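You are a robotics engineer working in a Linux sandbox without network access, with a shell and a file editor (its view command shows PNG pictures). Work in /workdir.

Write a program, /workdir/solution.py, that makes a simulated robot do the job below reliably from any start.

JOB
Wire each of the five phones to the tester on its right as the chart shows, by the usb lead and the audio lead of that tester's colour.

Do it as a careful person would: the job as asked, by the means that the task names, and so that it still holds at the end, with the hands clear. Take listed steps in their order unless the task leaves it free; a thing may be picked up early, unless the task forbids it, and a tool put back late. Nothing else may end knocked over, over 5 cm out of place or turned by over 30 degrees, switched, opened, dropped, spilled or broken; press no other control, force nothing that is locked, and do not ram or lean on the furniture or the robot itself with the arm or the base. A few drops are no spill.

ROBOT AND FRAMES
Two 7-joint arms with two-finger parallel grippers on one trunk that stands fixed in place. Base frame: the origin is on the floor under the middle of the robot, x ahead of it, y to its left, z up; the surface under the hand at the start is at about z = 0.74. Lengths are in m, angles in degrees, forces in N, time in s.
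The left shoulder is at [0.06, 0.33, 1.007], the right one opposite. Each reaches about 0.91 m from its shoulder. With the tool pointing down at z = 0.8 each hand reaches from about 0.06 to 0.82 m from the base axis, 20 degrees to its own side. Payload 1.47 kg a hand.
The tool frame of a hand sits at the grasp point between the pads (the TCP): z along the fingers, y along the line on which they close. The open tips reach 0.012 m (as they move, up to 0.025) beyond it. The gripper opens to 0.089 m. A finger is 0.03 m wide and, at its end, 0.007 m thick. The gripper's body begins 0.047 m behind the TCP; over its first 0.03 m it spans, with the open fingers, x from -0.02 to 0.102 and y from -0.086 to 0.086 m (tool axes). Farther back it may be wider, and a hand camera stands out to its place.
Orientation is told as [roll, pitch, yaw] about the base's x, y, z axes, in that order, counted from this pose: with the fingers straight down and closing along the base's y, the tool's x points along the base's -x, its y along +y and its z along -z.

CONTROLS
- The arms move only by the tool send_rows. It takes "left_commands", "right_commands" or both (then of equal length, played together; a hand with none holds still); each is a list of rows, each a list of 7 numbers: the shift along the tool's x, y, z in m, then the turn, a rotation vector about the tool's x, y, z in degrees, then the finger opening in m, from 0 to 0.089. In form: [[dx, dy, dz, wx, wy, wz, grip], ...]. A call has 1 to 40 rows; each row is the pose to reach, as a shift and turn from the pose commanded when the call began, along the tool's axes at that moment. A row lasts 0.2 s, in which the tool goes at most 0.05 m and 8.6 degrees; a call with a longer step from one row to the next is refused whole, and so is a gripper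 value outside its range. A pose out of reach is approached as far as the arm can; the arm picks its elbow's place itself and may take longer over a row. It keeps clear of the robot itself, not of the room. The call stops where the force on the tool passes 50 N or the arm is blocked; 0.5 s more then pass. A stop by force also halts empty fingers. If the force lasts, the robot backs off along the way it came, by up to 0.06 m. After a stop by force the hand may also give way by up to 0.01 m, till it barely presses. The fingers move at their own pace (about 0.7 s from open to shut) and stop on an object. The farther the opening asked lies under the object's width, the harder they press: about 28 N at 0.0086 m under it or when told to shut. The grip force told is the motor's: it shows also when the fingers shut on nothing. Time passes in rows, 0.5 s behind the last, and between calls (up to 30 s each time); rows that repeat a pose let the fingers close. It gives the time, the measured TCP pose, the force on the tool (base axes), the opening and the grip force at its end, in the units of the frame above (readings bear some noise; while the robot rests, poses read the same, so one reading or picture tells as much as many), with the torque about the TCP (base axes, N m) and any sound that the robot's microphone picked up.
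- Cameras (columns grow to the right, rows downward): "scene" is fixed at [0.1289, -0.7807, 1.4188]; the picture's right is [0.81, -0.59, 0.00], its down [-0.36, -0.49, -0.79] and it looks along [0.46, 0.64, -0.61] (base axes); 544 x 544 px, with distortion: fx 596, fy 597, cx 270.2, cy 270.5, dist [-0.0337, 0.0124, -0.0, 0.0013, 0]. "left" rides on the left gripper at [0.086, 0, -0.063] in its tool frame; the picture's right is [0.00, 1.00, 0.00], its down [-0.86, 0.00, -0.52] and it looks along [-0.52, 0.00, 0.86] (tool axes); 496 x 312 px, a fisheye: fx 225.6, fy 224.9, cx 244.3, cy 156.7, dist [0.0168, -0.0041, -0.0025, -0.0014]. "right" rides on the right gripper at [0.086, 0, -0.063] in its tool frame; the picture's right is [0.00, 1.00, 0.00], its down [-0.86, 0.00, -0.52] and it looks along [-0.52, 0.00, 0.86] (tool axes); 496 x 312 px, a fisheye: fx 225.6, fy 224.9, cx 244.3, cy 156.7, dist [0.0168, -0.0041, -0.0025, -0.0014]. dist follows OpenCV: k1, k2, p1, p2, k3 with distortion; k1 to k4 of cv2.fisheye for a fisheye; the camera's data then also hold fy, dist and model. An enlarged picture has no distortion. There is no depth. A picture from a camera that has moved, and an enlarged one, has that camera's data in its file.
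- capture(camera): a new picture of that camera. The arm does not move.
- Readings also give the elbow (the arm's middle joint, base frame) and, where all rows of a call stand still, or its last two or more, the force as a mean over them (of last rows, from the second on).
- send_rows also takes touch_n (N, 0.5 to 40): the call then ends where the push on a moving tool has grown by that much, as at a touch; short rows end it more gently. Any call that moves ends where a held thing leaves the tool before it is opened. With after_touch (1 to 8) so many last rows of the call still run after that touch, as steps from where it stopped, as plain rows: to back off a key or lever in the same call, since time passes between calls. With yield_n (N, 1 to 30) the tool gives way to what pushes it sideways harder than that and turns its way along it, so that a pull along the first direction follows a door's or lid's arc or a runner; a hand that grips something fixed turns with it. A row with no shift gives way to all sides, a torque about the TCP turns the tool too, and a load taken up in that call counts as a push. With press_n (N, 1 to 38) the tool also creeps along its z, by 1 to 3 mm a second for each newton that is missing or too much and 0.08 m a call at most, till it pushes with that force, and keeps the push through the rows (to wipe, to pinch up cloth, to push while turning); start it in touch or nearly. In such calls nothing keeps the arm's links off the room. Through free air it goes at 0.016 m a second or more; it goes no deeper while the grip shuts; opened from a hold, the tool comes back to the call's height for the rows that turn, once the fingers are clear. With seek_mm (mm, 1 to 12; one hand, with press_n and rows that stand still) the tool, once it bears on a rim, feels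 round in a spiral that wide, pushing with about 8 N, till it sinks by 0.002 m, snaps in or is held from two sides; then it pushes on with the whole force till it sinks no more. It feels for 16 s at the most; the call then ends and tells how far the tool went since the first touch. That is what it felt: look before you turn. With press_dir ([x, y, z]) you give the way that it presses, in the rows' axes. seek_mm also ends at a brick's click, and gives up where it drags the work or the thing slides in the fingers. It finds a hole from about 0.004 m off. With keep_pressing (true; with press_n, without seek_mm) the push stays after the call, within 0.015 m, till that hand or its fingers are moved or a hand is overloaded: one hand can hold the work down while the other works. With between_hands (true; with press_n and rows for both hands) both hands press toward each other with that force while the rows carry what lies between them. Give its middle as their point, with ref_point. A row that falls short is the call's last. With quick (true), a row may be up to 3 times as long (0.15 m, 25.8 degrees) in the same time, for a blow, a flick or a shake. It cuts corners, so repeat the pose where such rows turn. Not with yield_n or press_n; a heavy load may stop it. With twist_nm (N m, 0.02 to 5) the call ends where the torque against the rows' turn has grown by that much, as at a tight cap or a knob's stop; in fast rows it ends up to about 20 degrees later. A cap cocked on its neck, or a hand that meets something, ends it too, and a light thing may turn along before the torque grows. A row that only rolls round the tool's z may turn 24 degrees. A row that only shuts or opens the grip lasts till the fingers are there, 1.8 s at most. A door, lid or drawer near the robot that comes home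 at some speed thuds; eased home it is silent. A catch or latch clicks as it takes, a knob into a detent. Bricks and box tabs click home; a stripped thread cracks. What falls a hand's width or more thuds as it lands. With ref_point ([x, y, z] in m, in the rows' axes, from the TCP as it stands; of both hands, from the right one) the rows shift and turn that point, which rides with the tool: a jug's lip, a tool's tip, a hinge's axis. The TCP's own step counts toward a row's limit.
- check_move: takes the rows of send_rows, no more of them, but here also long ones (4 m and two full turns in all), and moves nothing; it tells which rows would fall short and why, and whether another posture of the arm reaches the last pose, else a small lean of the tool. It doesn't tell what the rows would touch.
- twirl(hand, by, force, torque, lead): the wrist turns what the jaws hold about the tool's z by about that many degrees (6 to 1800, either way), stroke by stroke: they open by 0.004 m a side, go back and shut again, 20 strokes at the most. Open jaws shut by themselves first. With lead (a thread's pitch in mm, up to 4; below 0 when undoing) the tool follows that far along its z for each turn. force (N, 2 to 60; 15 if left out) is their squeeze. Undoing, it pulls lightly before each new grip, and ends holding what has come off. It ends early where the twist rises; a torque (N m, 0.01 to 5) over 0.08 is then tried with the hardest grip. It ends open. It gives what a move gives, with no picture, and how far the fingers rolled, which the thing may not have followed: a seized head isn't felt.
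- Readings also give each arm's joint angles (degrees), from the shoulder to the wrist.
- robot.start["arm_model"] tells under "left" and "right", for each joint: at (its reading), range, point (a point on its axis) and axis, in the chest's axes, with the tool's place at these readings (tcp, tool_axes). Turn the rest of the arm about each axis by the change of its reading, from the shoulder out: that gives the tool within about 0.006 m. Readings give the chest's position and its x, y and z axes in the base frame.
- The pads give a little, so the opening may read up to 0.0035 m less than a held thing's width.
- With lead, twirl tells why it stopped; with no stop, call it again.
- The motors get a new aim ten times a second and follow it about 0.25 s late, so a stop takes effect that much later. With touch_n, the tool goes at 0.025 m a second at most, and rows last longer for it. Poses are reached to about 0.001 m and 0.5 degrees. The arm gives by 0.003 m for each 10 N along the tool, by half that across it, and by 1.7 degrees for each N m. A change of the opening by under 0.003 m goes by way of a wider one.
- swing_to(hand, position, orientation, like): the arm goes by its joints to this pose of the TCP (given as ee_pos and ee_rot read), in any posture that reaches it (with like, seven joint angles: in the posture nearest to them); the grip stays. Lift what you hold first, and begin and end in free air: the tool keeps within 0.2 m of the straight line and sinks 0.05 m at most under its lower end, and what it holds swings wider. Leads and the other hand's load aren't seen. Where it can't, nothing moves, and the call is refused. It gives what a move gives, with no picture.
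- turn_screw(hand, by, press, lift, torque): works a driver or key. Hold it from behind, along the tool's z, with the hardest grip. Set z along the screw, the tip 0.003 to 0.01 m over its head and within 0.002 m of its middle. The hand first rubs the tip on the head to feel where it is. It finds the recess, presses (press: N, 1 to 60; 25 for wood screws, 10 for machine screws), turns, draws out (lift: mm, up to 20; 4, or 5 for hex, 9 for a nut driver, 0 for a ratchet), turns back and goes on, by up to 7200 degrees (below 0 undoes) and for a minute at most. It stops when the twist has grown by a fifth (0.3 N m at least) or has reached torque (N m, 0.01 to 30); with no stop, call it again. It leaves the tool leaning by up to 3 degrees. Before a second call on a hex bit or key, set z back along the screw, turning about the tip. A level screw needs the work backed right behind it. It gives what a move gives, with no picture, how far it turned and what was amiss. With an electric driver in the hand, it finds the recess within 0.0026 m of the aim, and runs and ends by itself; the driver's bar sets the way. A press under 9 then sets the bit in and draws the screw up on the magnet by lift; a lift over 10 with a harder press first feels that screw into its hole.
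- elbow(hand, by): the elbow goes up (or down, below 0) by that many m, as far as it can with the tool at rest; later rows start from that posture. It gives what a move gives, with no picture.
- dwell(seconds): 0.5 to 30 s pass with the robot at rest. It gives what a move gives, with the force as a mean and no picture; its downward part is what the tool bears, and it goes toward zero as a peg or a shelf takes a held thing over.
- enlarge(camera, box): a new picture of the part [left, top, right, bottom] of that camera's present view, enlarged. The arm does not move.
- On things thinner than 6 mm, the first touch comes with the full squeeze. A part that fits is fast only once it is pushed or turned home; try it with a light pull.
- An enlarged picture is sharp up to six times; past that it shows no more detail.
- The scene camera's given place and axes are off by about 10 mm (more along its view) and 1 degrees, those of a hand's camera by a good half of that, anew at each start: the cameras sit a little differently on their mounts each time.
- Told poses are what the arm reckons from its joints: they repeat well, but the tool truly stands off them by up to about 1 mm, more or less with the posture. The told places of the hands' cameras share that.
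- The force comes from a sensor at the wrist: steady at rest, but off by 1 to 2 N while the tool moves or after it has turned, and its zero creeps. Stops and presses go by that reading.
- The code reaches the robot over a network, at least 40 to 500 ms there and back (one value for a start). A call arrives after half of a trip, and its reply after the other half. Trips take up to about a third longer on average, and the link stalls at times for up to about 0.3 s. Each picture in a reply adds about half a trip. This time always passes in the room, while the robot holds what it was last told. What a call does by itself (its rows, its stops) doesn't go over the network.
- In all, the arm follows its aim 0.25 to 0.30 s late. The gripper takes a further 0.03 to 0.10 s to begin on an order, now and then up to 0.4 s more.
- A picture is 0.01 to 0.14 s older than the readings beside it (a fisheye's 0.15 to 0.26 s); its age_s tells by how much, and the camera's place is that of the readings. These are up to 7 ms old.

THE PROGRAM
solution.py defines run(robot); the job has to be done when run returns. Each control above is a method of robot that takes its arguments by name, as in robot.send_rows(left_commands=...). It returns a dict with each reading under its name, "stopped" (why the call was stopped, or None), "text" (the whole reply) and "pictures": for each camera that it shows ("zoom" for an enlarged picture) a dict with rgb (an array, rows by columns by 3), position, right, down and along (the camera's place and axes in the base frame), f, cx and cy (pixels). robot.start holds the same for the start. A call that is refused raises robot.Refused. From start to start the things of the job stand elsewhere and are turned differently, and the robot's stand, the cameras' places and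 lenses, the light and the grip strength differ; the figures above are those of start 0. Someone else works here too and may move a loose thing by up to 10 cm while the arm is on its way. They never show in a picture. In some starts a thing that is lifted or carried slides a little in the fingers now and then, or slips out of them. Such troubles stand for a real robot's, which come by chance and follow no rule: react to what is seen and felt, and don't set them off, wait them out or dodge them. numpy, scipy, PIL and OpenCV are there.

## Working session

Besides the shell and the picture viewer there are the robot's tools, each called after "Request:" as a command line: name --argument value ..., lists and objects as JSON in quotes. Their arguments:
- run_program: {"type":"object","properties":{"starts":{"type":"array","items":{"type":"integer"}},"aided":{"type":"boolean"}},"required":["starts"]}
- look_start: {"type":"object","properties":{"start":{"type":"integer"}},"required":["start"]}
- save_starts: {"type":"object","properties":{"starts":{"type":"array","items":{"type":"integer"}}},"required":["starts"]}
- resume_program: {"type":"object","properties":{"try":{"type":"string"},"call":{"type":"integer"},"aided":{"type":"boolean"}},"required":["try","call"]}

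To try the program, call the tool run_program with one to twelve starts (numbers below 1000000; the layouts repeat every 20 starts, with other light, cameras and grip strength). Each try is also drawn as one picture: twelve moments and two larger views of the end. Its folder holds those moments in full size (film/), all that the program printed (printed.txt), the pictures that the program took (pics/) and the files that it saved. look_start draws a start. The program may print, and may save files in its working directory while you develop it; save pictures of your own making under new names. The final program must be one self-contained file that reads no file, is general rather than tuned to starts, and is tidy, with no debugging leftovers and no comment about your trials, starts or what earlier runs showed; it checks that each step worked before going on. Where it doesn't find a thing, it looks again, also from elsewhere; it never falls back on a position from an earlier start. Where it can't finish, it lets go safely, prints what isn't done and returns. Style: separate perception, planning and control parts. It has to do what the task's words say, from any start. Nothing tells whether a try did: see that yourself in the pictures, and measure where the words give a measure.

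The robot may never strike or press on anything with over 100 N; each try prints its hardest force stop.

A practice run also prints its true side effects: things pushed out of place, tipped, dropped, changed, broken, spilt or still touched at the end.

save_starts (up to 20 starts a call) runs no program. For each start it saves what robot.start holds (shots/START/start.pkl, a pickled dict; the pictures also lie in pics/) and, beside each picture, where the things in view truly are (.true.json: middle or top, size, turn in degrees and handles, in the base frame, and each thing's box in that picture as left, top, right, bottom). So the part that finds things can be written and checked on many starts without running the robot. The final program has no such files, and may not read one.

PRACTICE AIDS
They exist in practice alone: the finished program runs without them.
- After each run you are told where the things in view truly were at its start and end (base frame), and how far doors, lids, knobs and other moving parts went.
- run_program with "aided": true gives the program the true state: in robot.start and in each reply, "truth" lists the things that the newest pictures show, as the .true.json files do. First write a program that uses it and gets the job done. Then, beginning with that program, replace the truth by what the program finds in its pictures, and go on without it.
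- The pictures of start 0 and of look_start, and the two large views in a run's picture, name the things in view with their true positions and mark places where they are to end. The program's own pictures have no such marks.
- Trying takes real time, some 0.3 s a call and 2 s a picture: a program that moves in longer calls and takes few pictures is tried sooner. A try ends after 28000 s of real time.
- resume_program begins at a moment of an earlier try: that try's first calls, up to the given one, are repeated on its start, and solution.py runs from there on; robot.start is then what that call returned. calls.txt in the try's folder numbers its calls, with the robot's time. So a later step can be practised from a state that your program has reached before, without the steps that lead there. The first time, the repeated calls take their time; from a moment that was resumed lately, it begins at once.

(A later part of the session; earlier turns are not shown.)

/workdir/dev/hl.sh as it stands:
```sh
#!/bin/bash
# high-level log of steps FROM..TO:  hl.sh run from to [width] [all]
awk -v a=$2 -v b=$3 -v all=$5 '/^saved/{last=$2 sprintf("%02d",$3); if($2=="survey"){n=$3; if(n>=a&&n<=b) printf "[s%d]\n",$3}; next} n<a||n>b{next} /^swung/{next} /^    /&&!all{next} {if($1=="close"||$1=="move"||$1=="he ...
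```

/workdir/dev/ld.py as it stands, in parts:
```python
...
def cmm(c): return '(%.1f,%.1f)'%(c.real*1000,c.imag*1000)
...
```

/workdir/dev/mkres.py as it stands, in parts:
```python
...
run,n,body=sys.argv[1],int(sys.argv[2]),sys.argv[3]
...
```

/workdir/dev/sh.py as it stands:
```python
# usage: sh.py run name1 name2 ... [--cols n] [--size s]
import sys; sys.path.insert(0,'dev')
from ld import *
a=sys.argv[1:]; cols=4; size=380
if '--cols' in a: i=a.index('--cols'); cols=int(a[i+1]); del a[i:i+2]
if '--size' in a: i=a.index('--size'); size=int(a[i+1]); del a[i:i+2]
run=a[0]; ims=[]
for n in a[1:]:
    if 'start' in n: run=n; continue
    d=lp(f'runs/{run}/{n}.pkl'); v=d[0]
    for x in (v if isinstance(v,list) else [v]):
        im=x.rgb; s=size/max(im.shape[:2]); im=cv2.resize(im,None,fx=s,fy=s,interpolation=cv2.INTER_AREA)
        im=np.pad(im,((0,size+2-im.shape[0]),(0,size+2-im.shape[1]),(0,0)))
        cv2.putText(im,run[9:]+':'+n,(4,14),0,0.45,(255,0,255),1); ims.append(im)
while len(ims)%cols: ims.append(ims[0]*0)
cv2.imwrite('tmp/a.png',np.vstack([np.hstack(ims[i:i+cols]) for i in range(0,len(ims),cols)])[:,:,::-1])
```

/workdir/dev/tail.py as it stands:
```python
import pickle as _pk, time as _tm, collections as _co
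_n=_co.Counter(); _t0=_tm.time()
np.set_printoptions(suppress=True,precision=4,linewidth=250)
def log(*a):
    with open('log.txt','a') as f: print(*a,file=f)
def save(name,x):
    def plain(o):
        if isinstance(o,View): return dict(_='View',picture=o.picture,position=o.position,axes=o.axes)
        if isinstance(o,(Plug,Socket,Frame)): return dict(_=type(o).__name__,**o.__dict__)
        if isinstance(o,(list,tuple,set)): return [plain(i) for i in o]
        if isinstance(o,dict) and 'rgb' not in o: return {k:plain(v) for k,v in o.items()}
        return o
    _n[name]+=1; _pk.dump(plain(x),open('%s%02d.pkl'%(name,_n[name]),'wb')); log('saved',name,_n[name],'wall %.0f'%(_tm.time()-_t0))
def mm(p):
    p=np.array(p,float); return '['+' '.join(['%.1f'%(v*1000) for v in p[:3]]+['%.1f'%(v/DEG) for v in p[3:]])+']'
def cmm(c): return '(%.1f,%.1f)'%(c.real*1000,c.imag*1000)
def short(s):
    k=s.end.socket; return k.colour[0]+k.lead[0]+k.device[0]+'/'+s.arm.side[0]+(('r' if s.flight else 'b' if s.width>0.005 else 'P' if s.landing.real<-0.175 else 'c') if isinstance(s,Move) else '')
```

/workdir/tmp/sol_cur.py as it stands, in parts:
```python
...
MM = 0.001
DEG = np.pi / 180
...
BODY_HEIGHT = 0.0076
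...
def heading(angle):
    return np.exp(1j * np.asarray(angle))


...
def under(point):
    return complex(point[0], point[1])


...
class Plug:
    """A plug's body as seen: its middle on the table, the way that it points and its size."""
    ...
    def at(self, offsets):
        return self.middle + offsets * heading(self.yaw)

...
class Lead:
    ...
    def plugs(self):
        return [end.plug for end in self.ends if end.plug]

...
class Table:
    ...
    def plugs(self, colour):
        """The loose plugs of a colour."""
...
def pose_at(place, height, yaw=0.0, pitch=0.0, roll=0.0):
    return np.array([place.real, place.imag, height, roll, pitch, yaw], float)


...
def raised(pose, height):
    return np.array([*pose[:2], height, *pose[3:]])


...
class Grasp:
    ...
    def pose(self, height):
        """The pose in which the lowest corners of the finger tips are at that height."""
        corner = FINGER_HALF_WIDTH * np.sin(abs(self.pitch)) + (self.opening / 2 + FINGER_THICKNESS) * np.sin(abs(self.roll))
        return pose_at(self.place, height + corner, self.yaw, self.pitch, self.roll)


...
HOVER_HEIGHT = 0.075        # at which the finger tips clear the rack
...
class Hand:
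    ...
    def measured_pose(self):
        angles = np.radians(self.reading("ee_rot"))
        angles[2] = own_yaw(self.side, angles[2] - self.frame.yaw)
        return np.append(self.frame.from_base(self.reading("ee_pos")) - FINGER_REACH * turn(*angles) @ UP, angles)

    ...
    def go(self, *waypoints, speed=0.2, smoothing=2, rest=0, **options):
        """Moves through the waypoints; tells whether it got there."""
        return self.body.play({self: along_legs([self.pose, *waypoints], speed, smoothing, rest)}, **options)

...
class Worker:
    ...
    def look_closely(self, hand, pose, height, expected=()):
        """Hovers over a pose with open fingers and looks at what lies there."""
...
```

```bash
cd /workdir; cat > dev/lg.sh <<'E'
#!/bin/bash
# compact full log: lg.sh RUN from to
/workdir/dev/hl.sh $1 $2 $3 400 1 | grep -v '^offers\|^leads' | sed 's/\[ *-\?[0-9]\+ \+-\?[0-9]\+ \+-\?[0-9]\+ \+-\?[0-9]\+ \+-\?[0-9]\+ \+-\?[0-9]\+ \+-\?[0-9]\+\] e[0-9.]*//; s/stopped in row \([0-9]*\) ([a-z ]*): /*\1 /; s/the force on the tool changed.*/touch/' | grep -v ' 280.0 \| 300.0 ' | cut -c1-170
E
chmod +x dev/lg.sh; r=$(ls -d runs/0* | tail -1); r=${r#runs/}; dev/lg.sh $r 1 4; python3 dev/sh.py $r close01 close02 close03 close04
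```

```text
[s1]
    r 459.8 9 [-129.8 -247.5 75.0 0.0 0.0 0.4] err [1.1 0.5 -0.1 0.1 0.1 -0.3] F [-0.3  0.   0.1] w 59.7    
close01 close pup/r was (-123.8,-247.4) 0 [('(-122.5,-247.0)', 1, '26.2x7.6 m0.14')]
grasp open 25.6 0.003 [1. 0.] PART 0
    r 462.0 5 [-127.5 -247.0 50.0 0.0 0.0 0.6] err [0.1 -0.1 -0.2 0.3 -0.2 -0.0] F [-0.1  0.   0.1] w 0.0    
    r 464.3 8 [-127.5 -247.0 10.1 0.0 0.0 0.6] err [0.3 -0.1 0.7 -0.1 -0.4 -0.0] F [ 0.5 -0.4  1.4] w 0.0    
    r 465.3 1 [-127.5 -247.0 10.1 0.0 0.0 0.6] err [0.2 -0.0 0.7 -0.1 -0.4 -0.0] F [ 0.5 -0.1  1. ] w 0.0    
    r 466.8 2 [-127.5 -247.0 10.1 0.0 0.0 0.6] err [0.1 -0.0 0.2 -0.1 -0.4 -0.0] F [-0.1  0.1 -0.2] w 26.1    
    r 468.3 4 [-127.5 -247.0 3.0 0.0 0.0 0.6] err [0.4 -0.0 -0.5 -0.1 -0.4 0.1] F [ 0.5 -0.2  0.4] w 26.1    
    r 469.9 2 [-127.5 -247.0 3.0 0.0 0.0 0.6] err [0.3 0.1 -0.5 -0.1 -0.4 0.1] F [ 0.5 -0.4  0.3] w 7.5    
    r 470.8 1 [-127.5 -247.0 7.0 0.0 0.0 0.6] err [0.3 -0.0 -0.4 -0.1 -0.4 -0.0] F [ 0.2 -0.1  0.3] w 7.5    
    r 475.8 12 [-80.0 -288.0 46.0 0.0 0.0 0.0] err [-0.5 -0.4 0.3 -0.1 -0.3 0.1] F [-0.3  0.1 -0.2] w 7.5    
    r 478.7 3 [-80.0 -288.0 2.0 0.0 0.0 0.0] err [0.1 0.2 0.7 -0.1 -0.4 0.1] F [0.3 0.3 0.3] w 7.5  *3 touch
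    r 480.8 6 [-79.9 -287.8 75.0 -0.1 -0.4 0.1] err [0.5 0.0 -0.2 0.0 0.0 0.0] F [-0.2  0.  -0.2] w 12.5    
    r 482.8 5 [-80.0 -304.0 30.0 0.0 0.0 0.0] err [0.6 0.3 -0.2 0.3 0.0 0.1] F [ 0.3 -0.1  0. ] w 0.0    
    r 486.6 16 [-80.0 -280.0 8.8 0.0 0.0 0.0] err [1.0 -6.5 1.6 0.3 -0.1 0.1] F [-0.6 -0.1  2.5] w 0.0  *15 touch
SETBACK pup/r the plug lay on its side
    r 487.9 3 [-79.0 -286.5 75.0 0.3 -0.1 0.1] err [-0.8 -0.8 -1.0 -0.1 0.0 -0.1] F [-0.2  0.  -0.1] w 0.0    
[s2]
    r 499.6 9 [-82.3 -279.3 75.0 0.0 0.0 -5.8] err [-0.2 0.1 0.5 -0.3 0.0 0.0] F [-0.4  0.5  0.1] w 60.0    
close02 close pup/r was (-76.5,-279.9) -6 [('(-75.3,-279.4)', -5, '26.1x7.8 m0.15')]
grasp open 21.8 0.003 [-5.  0.] 
    r 502.4 8 [-80.3 -280.4 8.0 0.0 0.0 -5.4] err [-0.6 0.1 -0.2 0.1 -0.1 0.0] F [-0.3  0.3  0.5] w 22.0    
    r 503.7 3 [-80.3 -280.4 3.0 0.0 0.0 -5.4] err [0.4 -0.0 0.2 0.1 -0.2 0.0] F [ 0.2 -0.1  0.5] w 22.0    
    r 505.1 2 [-80.3 -280.4 3.0 0.0 0.0 -5.4] err [0.3 -0.0 0.2 0.1 -0.2 0.0] F [0.2 0.2 0.4] w 7.5    
    r 506.0 1 [-80.3 -280.4 7.0 0.0 0.0 -5.4] err [-0.2 -0.0 -0.4 0.1 -0.2 0.0] F [ 0.2 -0.4 -0.1] w 7.5    
    r 508.8 6 [-80.0 -288.0 46.0 0.0 0.0 0.0] err [-0.2 -0.1 0.2 0.4 -0.1 -0.4] F [ 0.2  0.3 -0.4] w 7.5    
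    r 511.7 3 [-80.0 -288.0 2.0 0.0 0.0 0.0] err [0.2 0.2 1.2 0.4 -0.1 -0.4] F [0.2 0.3 0.2] w 7.5  *3 touch
    r 513.4 5 [-79.8 -287.8 75.0 0.4 -0.1 -0.4] err [-0.4 -0.4 -0.1 -0.3 0.1 0.4] F [0.2 0.1 0. ] w 12.5    
    r 515.1 4 [-80.0 -272.0 30.0 0.0 0.0 0.0] err [-0.4 -0.2 -0.6 -0.3 0.0 0.1] F [-0.2  0.2 -0.2] w 0.0    
    r 519.1 16 [-80.0 -296.0 8.8 0.0 0.0 0.0] err [0.1 -0.8 0.0 -0.2 -0.1 0.1] F [0.  0.1 0. ] w 0.0    
SETBACK pup/r the plug lay on its side
    r 520.4 3 [-80.0 -296.0 75.0 0.0 0.0 0.0] err [0.3 -0.6 0.1 -0.3 -0.1 0.1] F [ 0.4  0.  -0.1] w 0.0    
[s3]
    r 532.0 9 [-80.1 -297.0 75.0 0.0 0.0 -12.1] err [0.3 0.8 -0.9 0.1 0.3 0.1] F [-0.3 -0.2  0.8] w 59.7    
close03 move pup/rb grasp (-80.1,-297.0) -12 open 18.7 None shift (0.0,0.0) landing (-75.0,-296.0)
    r 534.7 8 [-80.1 -297.0 8.0 0.0 0.0 -12.1] err [-0.2 0.4 0.1 0.1 -0.1 0.1] F [-0.3 -0.1  0.8] w 18.3    
    r 536.8 12 [-80.1 -297.0 -14.0 0.0 0.0 -12.1] err [0.1 0.1 13.1 0.1 -0.1 0.1] F [-0.1  0.   0.1] w 18.3  *7 touch
    r 538.1 2 [-80.0 -296.8 -0.9 0.1 -0.1 -12.1] err [0.0 0.0 -0.1 0.0 0.0 0.0] F [ 0.1  0.  -0.2] w 7.5    
    r 539.2 2 [-80.0 -296.8 7.0 0.1 -0.1 -12.1] err [0.0 -0.5 -0.1 0.0 -0.1 0.0] F [-0.1  0.  -0.3] w 7.5    
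    r 542.0 7 [-81.0 -296.0 46.0 0.0 0.0 0.0] err [-0.2 -0.3 -0.7 -0.2 0.1 -0.4] F [ 0.2  0.5 -0.8] w 7.5    
    r 544.5 3 [-81.0 -296.0 2.0 0.0 0.0 0.0] err [-0.7 -0.1 -0.5 -0.2 0.0 -0.4] F [-0.4 -0.4  0.1] w 7.5    
    r 546.7 6 [-81.0 -296.0 75.0 0.0 0.0 0.0] err [-0.5 0.0 -0.2 -0.2 0.0 0.1] F [ 0.1 -0.2  0. ] w 12.5    
[s4]
    r 558.3 9 [-82.7 -297.9 75.0 0.0 0.0 -7.4] err [-0.2 -0.5 -0.3 -0.1 0.1 -0.0] F [ 0.1 -0.3  0.5] w 59.7    
close04 close pup/r was (-77.0,-298.7) -7 [('(-75.2,-298.0)', -7, '25.9x8.3 m0.20')]
grasp open 24.8 None [-7.  0.] 
    r 561.1 8 [-80.2 -297.4 8.0 0.0 0.0 -7.1] err [-0.1 -0.5 0.1 -0.2 0.1 0.2] F [ 0.  -0.2  0.3] w 24.4    
    r 563.3 7 [-80.2 -297.4 -4.0 0.0 0.0 -7.1] err [-0.4 0.3 2.7 -0.1 0.1 0.2] F [0.2 0.  0.3] w 24.4  *7 touch
    r 564.6 2 [-80.7 -297.1 -1.3 -0.1 0.1 -7.0] err [0.1 0.3 0.3 0.0 0.0 0.0] F [0.  0.5 0.8] w 7.5    
    r 565.8 2 [-80.7 -297.1 7.0 -0.1 0.1 -7.0] err [0.2 -0.9 0.4 -0.1 0.0 0.0] F [0. 0. 0.] w 7.5    
    r 569.1 8 [-100.0 -284.0 46.0 0.0 0.0 0.0] err [0.0 -0.6 -0.1 -0.2 -0.1 -0.4] F [ 0.3  0.2 -0.5] w 7.5    
    r 571.6 3 [-100.0 -284.0 2.0 0.0 0.0 0.0] err [0.3 -0.9 0.2 -0.2 -0.1 -0.4] F [-0.2  0.2 -0.2] w 7.5    
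    r 574.0 6 [-100.0 -284.0 75.0 0.0 0.0 0.0] err [0.1 -0.6 -0.2 -0.1 -0.1 0.1] F [0.  0.1 0. ] w 12.5    
    r 575.7 4 [-100.0 -268.0 30.0 0.0 0.0 0.0] err [0.2 -1.0 0.0 -0.2 0.0 0.0] F [0.2 0.1 0.5] w 0.0    
    r 579.6 16 [-100.0 -292.0 8.8 0.0 0.0 0.0] err [0.4 -0.3 1.0 -0.1 -0.1 0.1] F [ 0.  -0.3  0.4] w 0.0    
SETBACK pup/r the plug lay on its side
    r 581.0 3 [-100.0 -292.0 75.0 0.0 0.0 0.0] err [-0.3 -0.9 0.0 -0.2 -0.1 0.1] F [-0.2 -0.3 -0.6] w 0.0    
```

View /workdir/tmp/a.png

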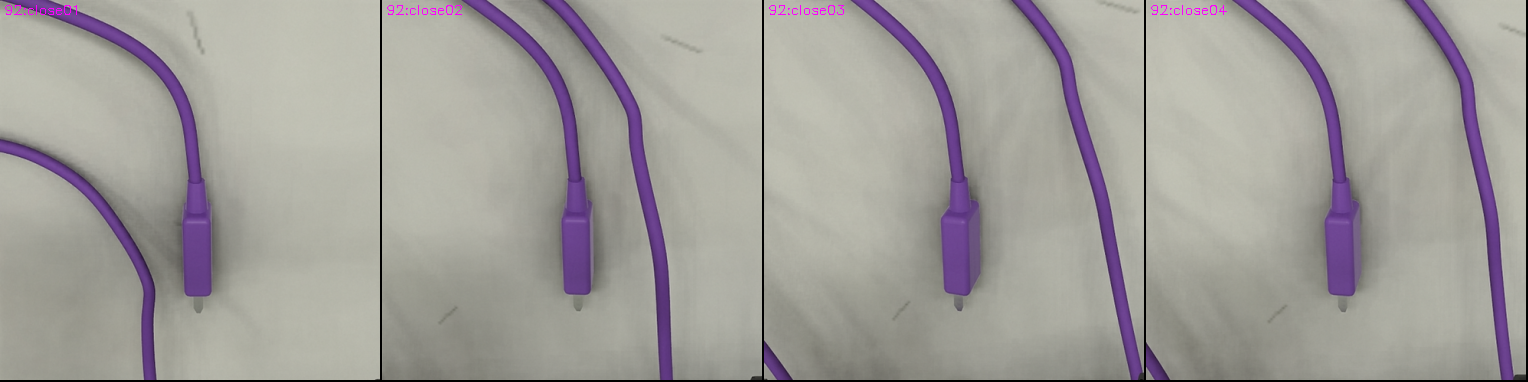

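```bash
cd /workdir; grep -c "on its side" runs/01[0-9]_*/log.txt | grep -v ':0'; cat > dev/b_roll.py <<'E'
def trial(w,robot):
    hand=w.body.hands['right']; plug=Plug('purple',-0.1225-0.247j,0.0,0.026,0.0076)
    def see(plug):
        t=w.look_closely(hand,pose_at(plug.middle-0.005,0,0),BODY_HEIGHT/2,[plug])
        plug=min(t.plugs('purple'),key=lambda p:abs(p.middle-plug.middle))
        log('close',cmm(plug.middle),round(plug.yaw/DEG),'%.1fx%.1f'%(plug.length*1e3,plug.width*1e3)); return plug
    plug=see(plug)
    for way,travel in [(1,0.018),(1,0.036),(1,0.052),(-1,0.036),(-1,0.052)]:
        yaw=plug.yaw-np.pi/2
        start=plug.at(-1j*way*0.012)
        hand.opening=1*MM
        hand.go(pose_at(start,HOVER_HEIGHT,yaw),pose_at(start,0.02,yaw),speed=0.08,rest=1)
        hand.go(pose_at(start,0.004,yaw),speed=0.01,smoothing=1,touch_n=3)
        hand.pose=hand.measured_pose()
        for k in range(int(round(travel/0.009))):
            hand.go(pose_at(under(hand.pose)+1j*way*0.009*heading(plug.yaw),hand.pose[2],yaw),speed=0.004,smoothing=1,press_n=3)
            hand.pose=hand.measured_pose()
        hand.go(raised(hand.pose,0.03),speed=0.02)
        plug=see(replace(plug,middle=plug.at(1j*way*travel/2)))
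E
python3 dev/mkres.py 019_start92 14 dev/b_roll.py
```

```text
runs/011_start1/log.txt:4
runs/011_start3/log.txt:6
runs/013_start23/log.txt:3
runs/017_start59/log.txt:2
runs/019_start92/log.txt:4
runs/019_start96/log.txt:1
resume 019_start92 call ['213', '448.3', 's', 'send_rows']
```

Request:
resume_program --try "019_start92" --call 213

```text
start 92: the program ran to its end; ended at 582 s after 51 calls; force stops 0; side effects: none; picture: runs/023_start92/film.png
truly, at the start (base frame, m): red charging lead middle [0.534, 0.235, 0.745]; red small usb plug middle [0.633, 0.234, 0.744], turned -104.0 degrees; red wide usb plug middle [0.623, 0.193, 0.744], turned -104.0 degrees; red audio lead middle [0.46, 0.241, 0.742]; red audio plug middle [0.545, 0.3, 0.744], turned -67.0 degrees; red audio plug middle [0.56, 0.264, 0.744], turned -67.0 degrees; yellow charging lead middle [0.504, 0.317, 0.743]; yellow small usb plug middle [0.574, 0.389, 0.744], turned -57.0 degrees; yellow wide usb plug middle [0.596, 0.353, 0.744], turned -58.0 degrees; yellow audio lead middle [0.554, 0.03, 0.742]; yellow audio plug middle [0.651, 0.064, 0.744], turned -83.0 degrees; yellow audio plug middle [0.657, 0.023, 0.744], turned -83.0 degrees; green charging lead middle [0.541, -0.12, 0.742]; green small usb plug middle [0.638, -0.097, 0.744], turned -88.0 degrees; green wide usb plug middle [0.64, -0.139, 0.744], turned -88.0 degrees; green audio lead middle [0.503, 0.163, 0.742]
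truly, at the end (base frame, m): red charging lead middle [0.534, 0.235, 0.745]; red small usb plug middle [0.633, 0.234, 0.744], turned -104.0 degrees; red wide usb plug middle [0.623, 0.193, 0.744], turned -104.0 degrees; red audio lead middle [0.46, 0.241, 0.742]; red audio plug middle [0.545, 0.3, 0.744], turned -67.0 degrees; red audio plug middle [0.56, 0.264, 0.744], turned -67.0 degrees; yellow charging lead middle [0.504, 0.317, 0.743]; yellow small usb plug middle [0.574, 0.389, 0.744], turned -57.0 degrees; yellow wide usb plug middle [0.596, 0.353, 0.744], turned -58.0 degrees; yellow audio lead middle [0.554, 0.03, 0.742]; yellow audio plug middle [0.651, 0.064, 0.744], turned -83.0 degrees; yellow audio plug middle [0.657, 0.023, 0.744], turned -83.0 degrees; green charging lead middle [0.541, -0.118, 0.742]; green small usb plug middle [0.638, -0.096, 0.744], turned -90.0 degrees; green wide usb plug middle [0.64, -0.137, 0.744], turned -95.0 degrees; green audio lead middle [0.503, 0.163, 0.742]
```

```bash
cd /workdir; r=$(ls -d runs/0* | tail -1); r=${r#runs/}; dev/lg.sh $r 0 4 | cut -c1-130; python3 dev/sh.py $r close01 close02 close03 close04 close05 close06 --cols 6 --size 250
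```

```text
    r 451.5 9 [-127.5 -247.0 75.0 0.0 0.0 0.0] err [0.4 0.1 -0.1 0.0 -0.3 0.0] F [-0.1  0.   0.1] w 59.7    
close01 close (-122.7,-247.0) 0 26.0x7.7
    r 456.1 17 [-122.6 -259.0 20.0 0.0 0.0 -89.5] err [-0.1 0.1 0.0 -0.3 -0.1 -0.0] F [-1.8 -0.7  4.1] w 0.0    
    r 458.3 9 [-122.6 -259.0 4.0 0.0 0.0 -89.5] err [0.2 -0.0 6.5 -0.3 0.0 -0.0] F [0.  0.  0.7] w 0.0  *7 touch
    r 461.5 12 [-122.5 -250.0 10.5 0.0 0.0 -89.5] err [0.2 -0.1 0.1 0.2 0.1 0.1] F [ 0.4 -1.4  2.6] w 0.0    
    r 464.6 12 [-122.4 -241.1 10.6 0.0 0.0 -89.5] err [-0.2 -0.1 0.2 -0.2 -0.2 -0.0] F [-0.7 -1.9  3.5] w 0.0    
    r 466.6 6 [-122.6 -241.2 30.0 -0.2 -0.2 -89.6] err [-0.5 -0.5 -0.8 0.0 0.1 0.0] F [ 0.2 -0.1  0.1] w 0.0    
    r 470.5 16 [-127.8 -238.0 75.0 0.0 0.0 0.0] err [-0.3 -0.9 -1.3 0.2 -0.2 -0.1] F [ 1.6  0.3 -3.9] w 60.3    
close02 close (-122.1,-229.6) 2 25.9x7.5
    r 475.1 17 [-121.7 -241.6 20.0 0.0 0.0 -88.0] err [-0.7 0.3 0.0 -0.2 0.0 -0.0] F [0.1 0.1 0.3] w 0.0    
    r 477.4 9 [-121.7 -241.6 4.0 0.0 0.0 -88.0] err [0.1 0.8 6.6 -0.2 0.0 -0.0] F [-0.2  0.   0.1] w 0.0  *7 touch
    r 480.5 12 [-121.8 -231.8 10.6 0.0 0.0 -88.0] err [-0.2 -0.7 -0.1 0.0 0.0 -0.0] F [ 1.  -1.   2.3] w 0.0    
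    r 483.7 12 [-122.4 -223.5 10.5 0.0 0.0 -88.0] err [0.6 -0.6 -0.1 -0.1 0.0 -0.1] F [ 0.1 -1.4  2.8] w 0.0    
    r 486.8 12 [-122.1 -215.1 10.4 0.0 0.0 -88.0] err [-0.7 0.8 0.0 -0.1 0.0 -0.0] F [ 0.4 -1.6  2.7] w 0.0    
    r 489.9 12 [-123.1 -205.3 10.4 0.0 0.0 -88.0] err [-0.6 0.4 0.1 0.2 0.2 -0.0] F [-0.1 -0.1  0.9] w 0.0    
    r 491.9 6 [-123.7 -204.9 30.0 0.2 0.2 -88.1] err [1.1 -0.1 -0.2 0.1 0.0 0.0] F [-0.1  0.4 -0.3] w 0.0    
    r 495.8 16 [-127.7 -211.6 75.0 0.0 0.0 0.0] err [0.5 -0.4 -0.7 -0.2 -0.1 0.0] F [ 1.2  0.8 -3.8] w 60.0    
close03 close (-122.1,-201.0) 8 26.2x7.4
    r 500.3 16 [-120.5 -212.9 20.0 0.0 0.0 -82.5] err [0.0 0.6 -0.1 -0.3 0.0 0.3] F [-0.4  0.5 -0.3] w 0.0    
    r 502.5 9 [-120.5 -212.9 4.0 0.0 0.0 -82.5] err [0.0 0.3 6.5 -0.3 0.0 0.2] F [-0.2 -0.1  0.5] w 0.0  *7 touch
    r 505.6 12 [-121.7 -203.6 10.5 0.0 0.0 -82.5] err [0.4 -0.0 0.1 0.2 0.1 -0.2] F [ 0.4 -1.6  2.7] w 0.0    
    r 508.8 12 [-122.5 -194.7 10.6 0.0 0.0 -82.5] err [-0.2 -0.5 0.0 0.2 0.1 -0.2] F [ 0.6 -1.5  2.6] w 0.0    
    r 511.9 12 [-123.9 -186.3 10.6 0.0 0.0 -82.5] err [0.3 0.7 -0.0 -0.1 -0.1 0.1] F [ 0.8 -1.2  2.6] w 0.0    
    r 515.0 12 [-124.8 -176.7 10.6 0.0 0.0 -82.5] err [-0.5 0.3 0.0 -0.2 -0.1 0.2] F [ 0.2 -0.7  1.4] w 0.0    
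    r 518.2 12 [-126.5 -167.5 10.6 0.0 0.0 -82.5] err [0.4 -0.5 0.2 0.0 -0.1 0.1] F [ 0.9 -1.2  2.5] w 0.0    
    r 521.3 12 [-127.3 -159.1 10.8 0.0 0.0 -82.5] err [0.0 -0.3 -0.2 0.4 0.0 0.1] F [ 0.6 -1.8  3.3] w 0.0    
    r 523.3 6 [-127.2 -159.4 30.0 0.4 0.0 -82.4] err [-0.5 0.9 -0.4 -0.1 0.1 -0.4] F [ 0.   0.1 -0.2] w 0.0    
    r 527.0 15 [-130.5 -175.2 75.0 0.0 0.0 0.0] err [-0.0 1.1 -0.8 0.1 0.1 -0.4] F [ 1.3  0.8 -3.7] w 60.3    
close04 close (-120.9,-161.0) 24 24.0x10.4
    r 531.0 14 [-125.8 -150.0 20.0 0.0 0.0 -65.9] err [-0.1 -0.1 0.0 -0.2 0.0 0.2] F [ 0.1  0.2 -0.4] w 0.0    
    r 533.3 9 [-125.8 -150.0 4.0 0.0 0.0 -65.9] err [-0.0 -0.1 6.6 -0.2 0.0 0.1] F [0.2 0.  0.7] w 0.0  *8 touch
    r 536.4 12 [-122.1 -158.4 10.6 0.0 0.0 -65.9] err [-0.9 0.2 -0.1 -0.2 0.1 0.1] F [-0.9  1.3  3.2] w 0.0    
    r 539.6 12 [-119.3 -166.4 10.5 0.0 0.0 -65.9] err [0.7 -0.3 0.2 0.3 0.2 0.2] F [-0.7  1.5  3.3] w 0.0    
    r 542.7 12 [-114.9 -175.0 10.7 0.0 0.0 -65.9] err [-0.3 0.3 -0.1 0.0 -0.2 -0.1] F [-0.7  1.2  3.1] w 0.0    
    r 545.9 12 [-111.6 -182.9 10.6 0.0 0.0 -65.9] err [0.0 -0.2 0.0 0.0 -0.2 -0.1] F [-0.9  1.5  3. ] w 0.0    
    r 547.8 6 [-111.6 -183.1 30.0 0.0 -0.2 -66.1] err [0.5 -0.6 -0.3 0.1 0.0 -0.1] F [0.2 0.1 0.3] w 0.0    
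    r 551.1 13 [-118.6 -177.4 75.0 0.0 0.0 0.0] err [0.1 -0.4 -0.3 0.2 -0.1 0.1] F [ 1.3  0.4 -2.9] w 60.0    
close05 close (-108.2,-190.4) 20 24.3x10.4
    r 555.3 15 [-112.3 -179.1 20.0 0.0 0.0 -70.0] err [-0.1 -0.2 0.1 -0.2 -0.1 0.0] F [-0.2  0.   0.3] w 0.0    
    r 557.4 9 [-112.3 -179.1 4.0 0.0 0.0 -70.0] err [0.4 -0.2 6.7 -0.2 -0.1 0.0] F [0.1 0.  0.1] w 0.0  *7 touch
    r 560.6 12 [-108.8 -187.7 10.7 0.0 0.0 -70.0] err [-0.6 0.2 -0.3 -0.1 -0.1 0.0] F [-0.3  1.3  2.6] w 0.0    
    r 563.7 12 [-106.3 -196.0 10.4 0.0 0.0 -70.0] err [-0.3 -0.1 0.1 -0.1 -0.1 0.0] F [0.3 1.6 2.5] w 0.0    
    r 566.9 12 [-103.5 -204.6 10.5 0.0 0.0 -70.0] err [0.2 0.0 0.0 0.4 0.1 0.0] F [-0.4  1.1  3.2] w 0.0    
    r 570.0 12 [-100.2 -213.0 10.5 0.0 0.0 -70.0] err [-0.5 0.8 -0.1 0.0 0.1 -0.2] F [-1.   1.7  3.8] w 0.0    
    r 573.1 12 [-97.7 -220.7 10.4 0.0 0.0 -70.0] err [0.4 -0.6 0.3 0.1 0.1 -0.2] F [0.4 1.1 2.6] w 0.0    
    r 576.3 12 [-94.3 -229.8 10.7 0.0 0.0 -70.0] err [-0.1 -0.4 -0.3 -0.3 0.0 0.0] F [-0.4  0.5  2.5] w 0.0    
    r 578.2 6 [-94.4 -230.2 30.0 -0.3 0.0 -70.0] err [0.5 0.3 -1.4 0.0 0.0 0.0] F [ 0.2 -0.1  0.2] w 0.0    
    r 581.5 13 [-104.3 -214.8 75.0 0.0 0.0 0.0] err [0.9 0.0 -0.8 -0.4 0.0 -0.1] F [ 1.   0.5 -3.2] w 60.0    
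close06 close (-92.5,-233.3) 10 25.9x7.5
```

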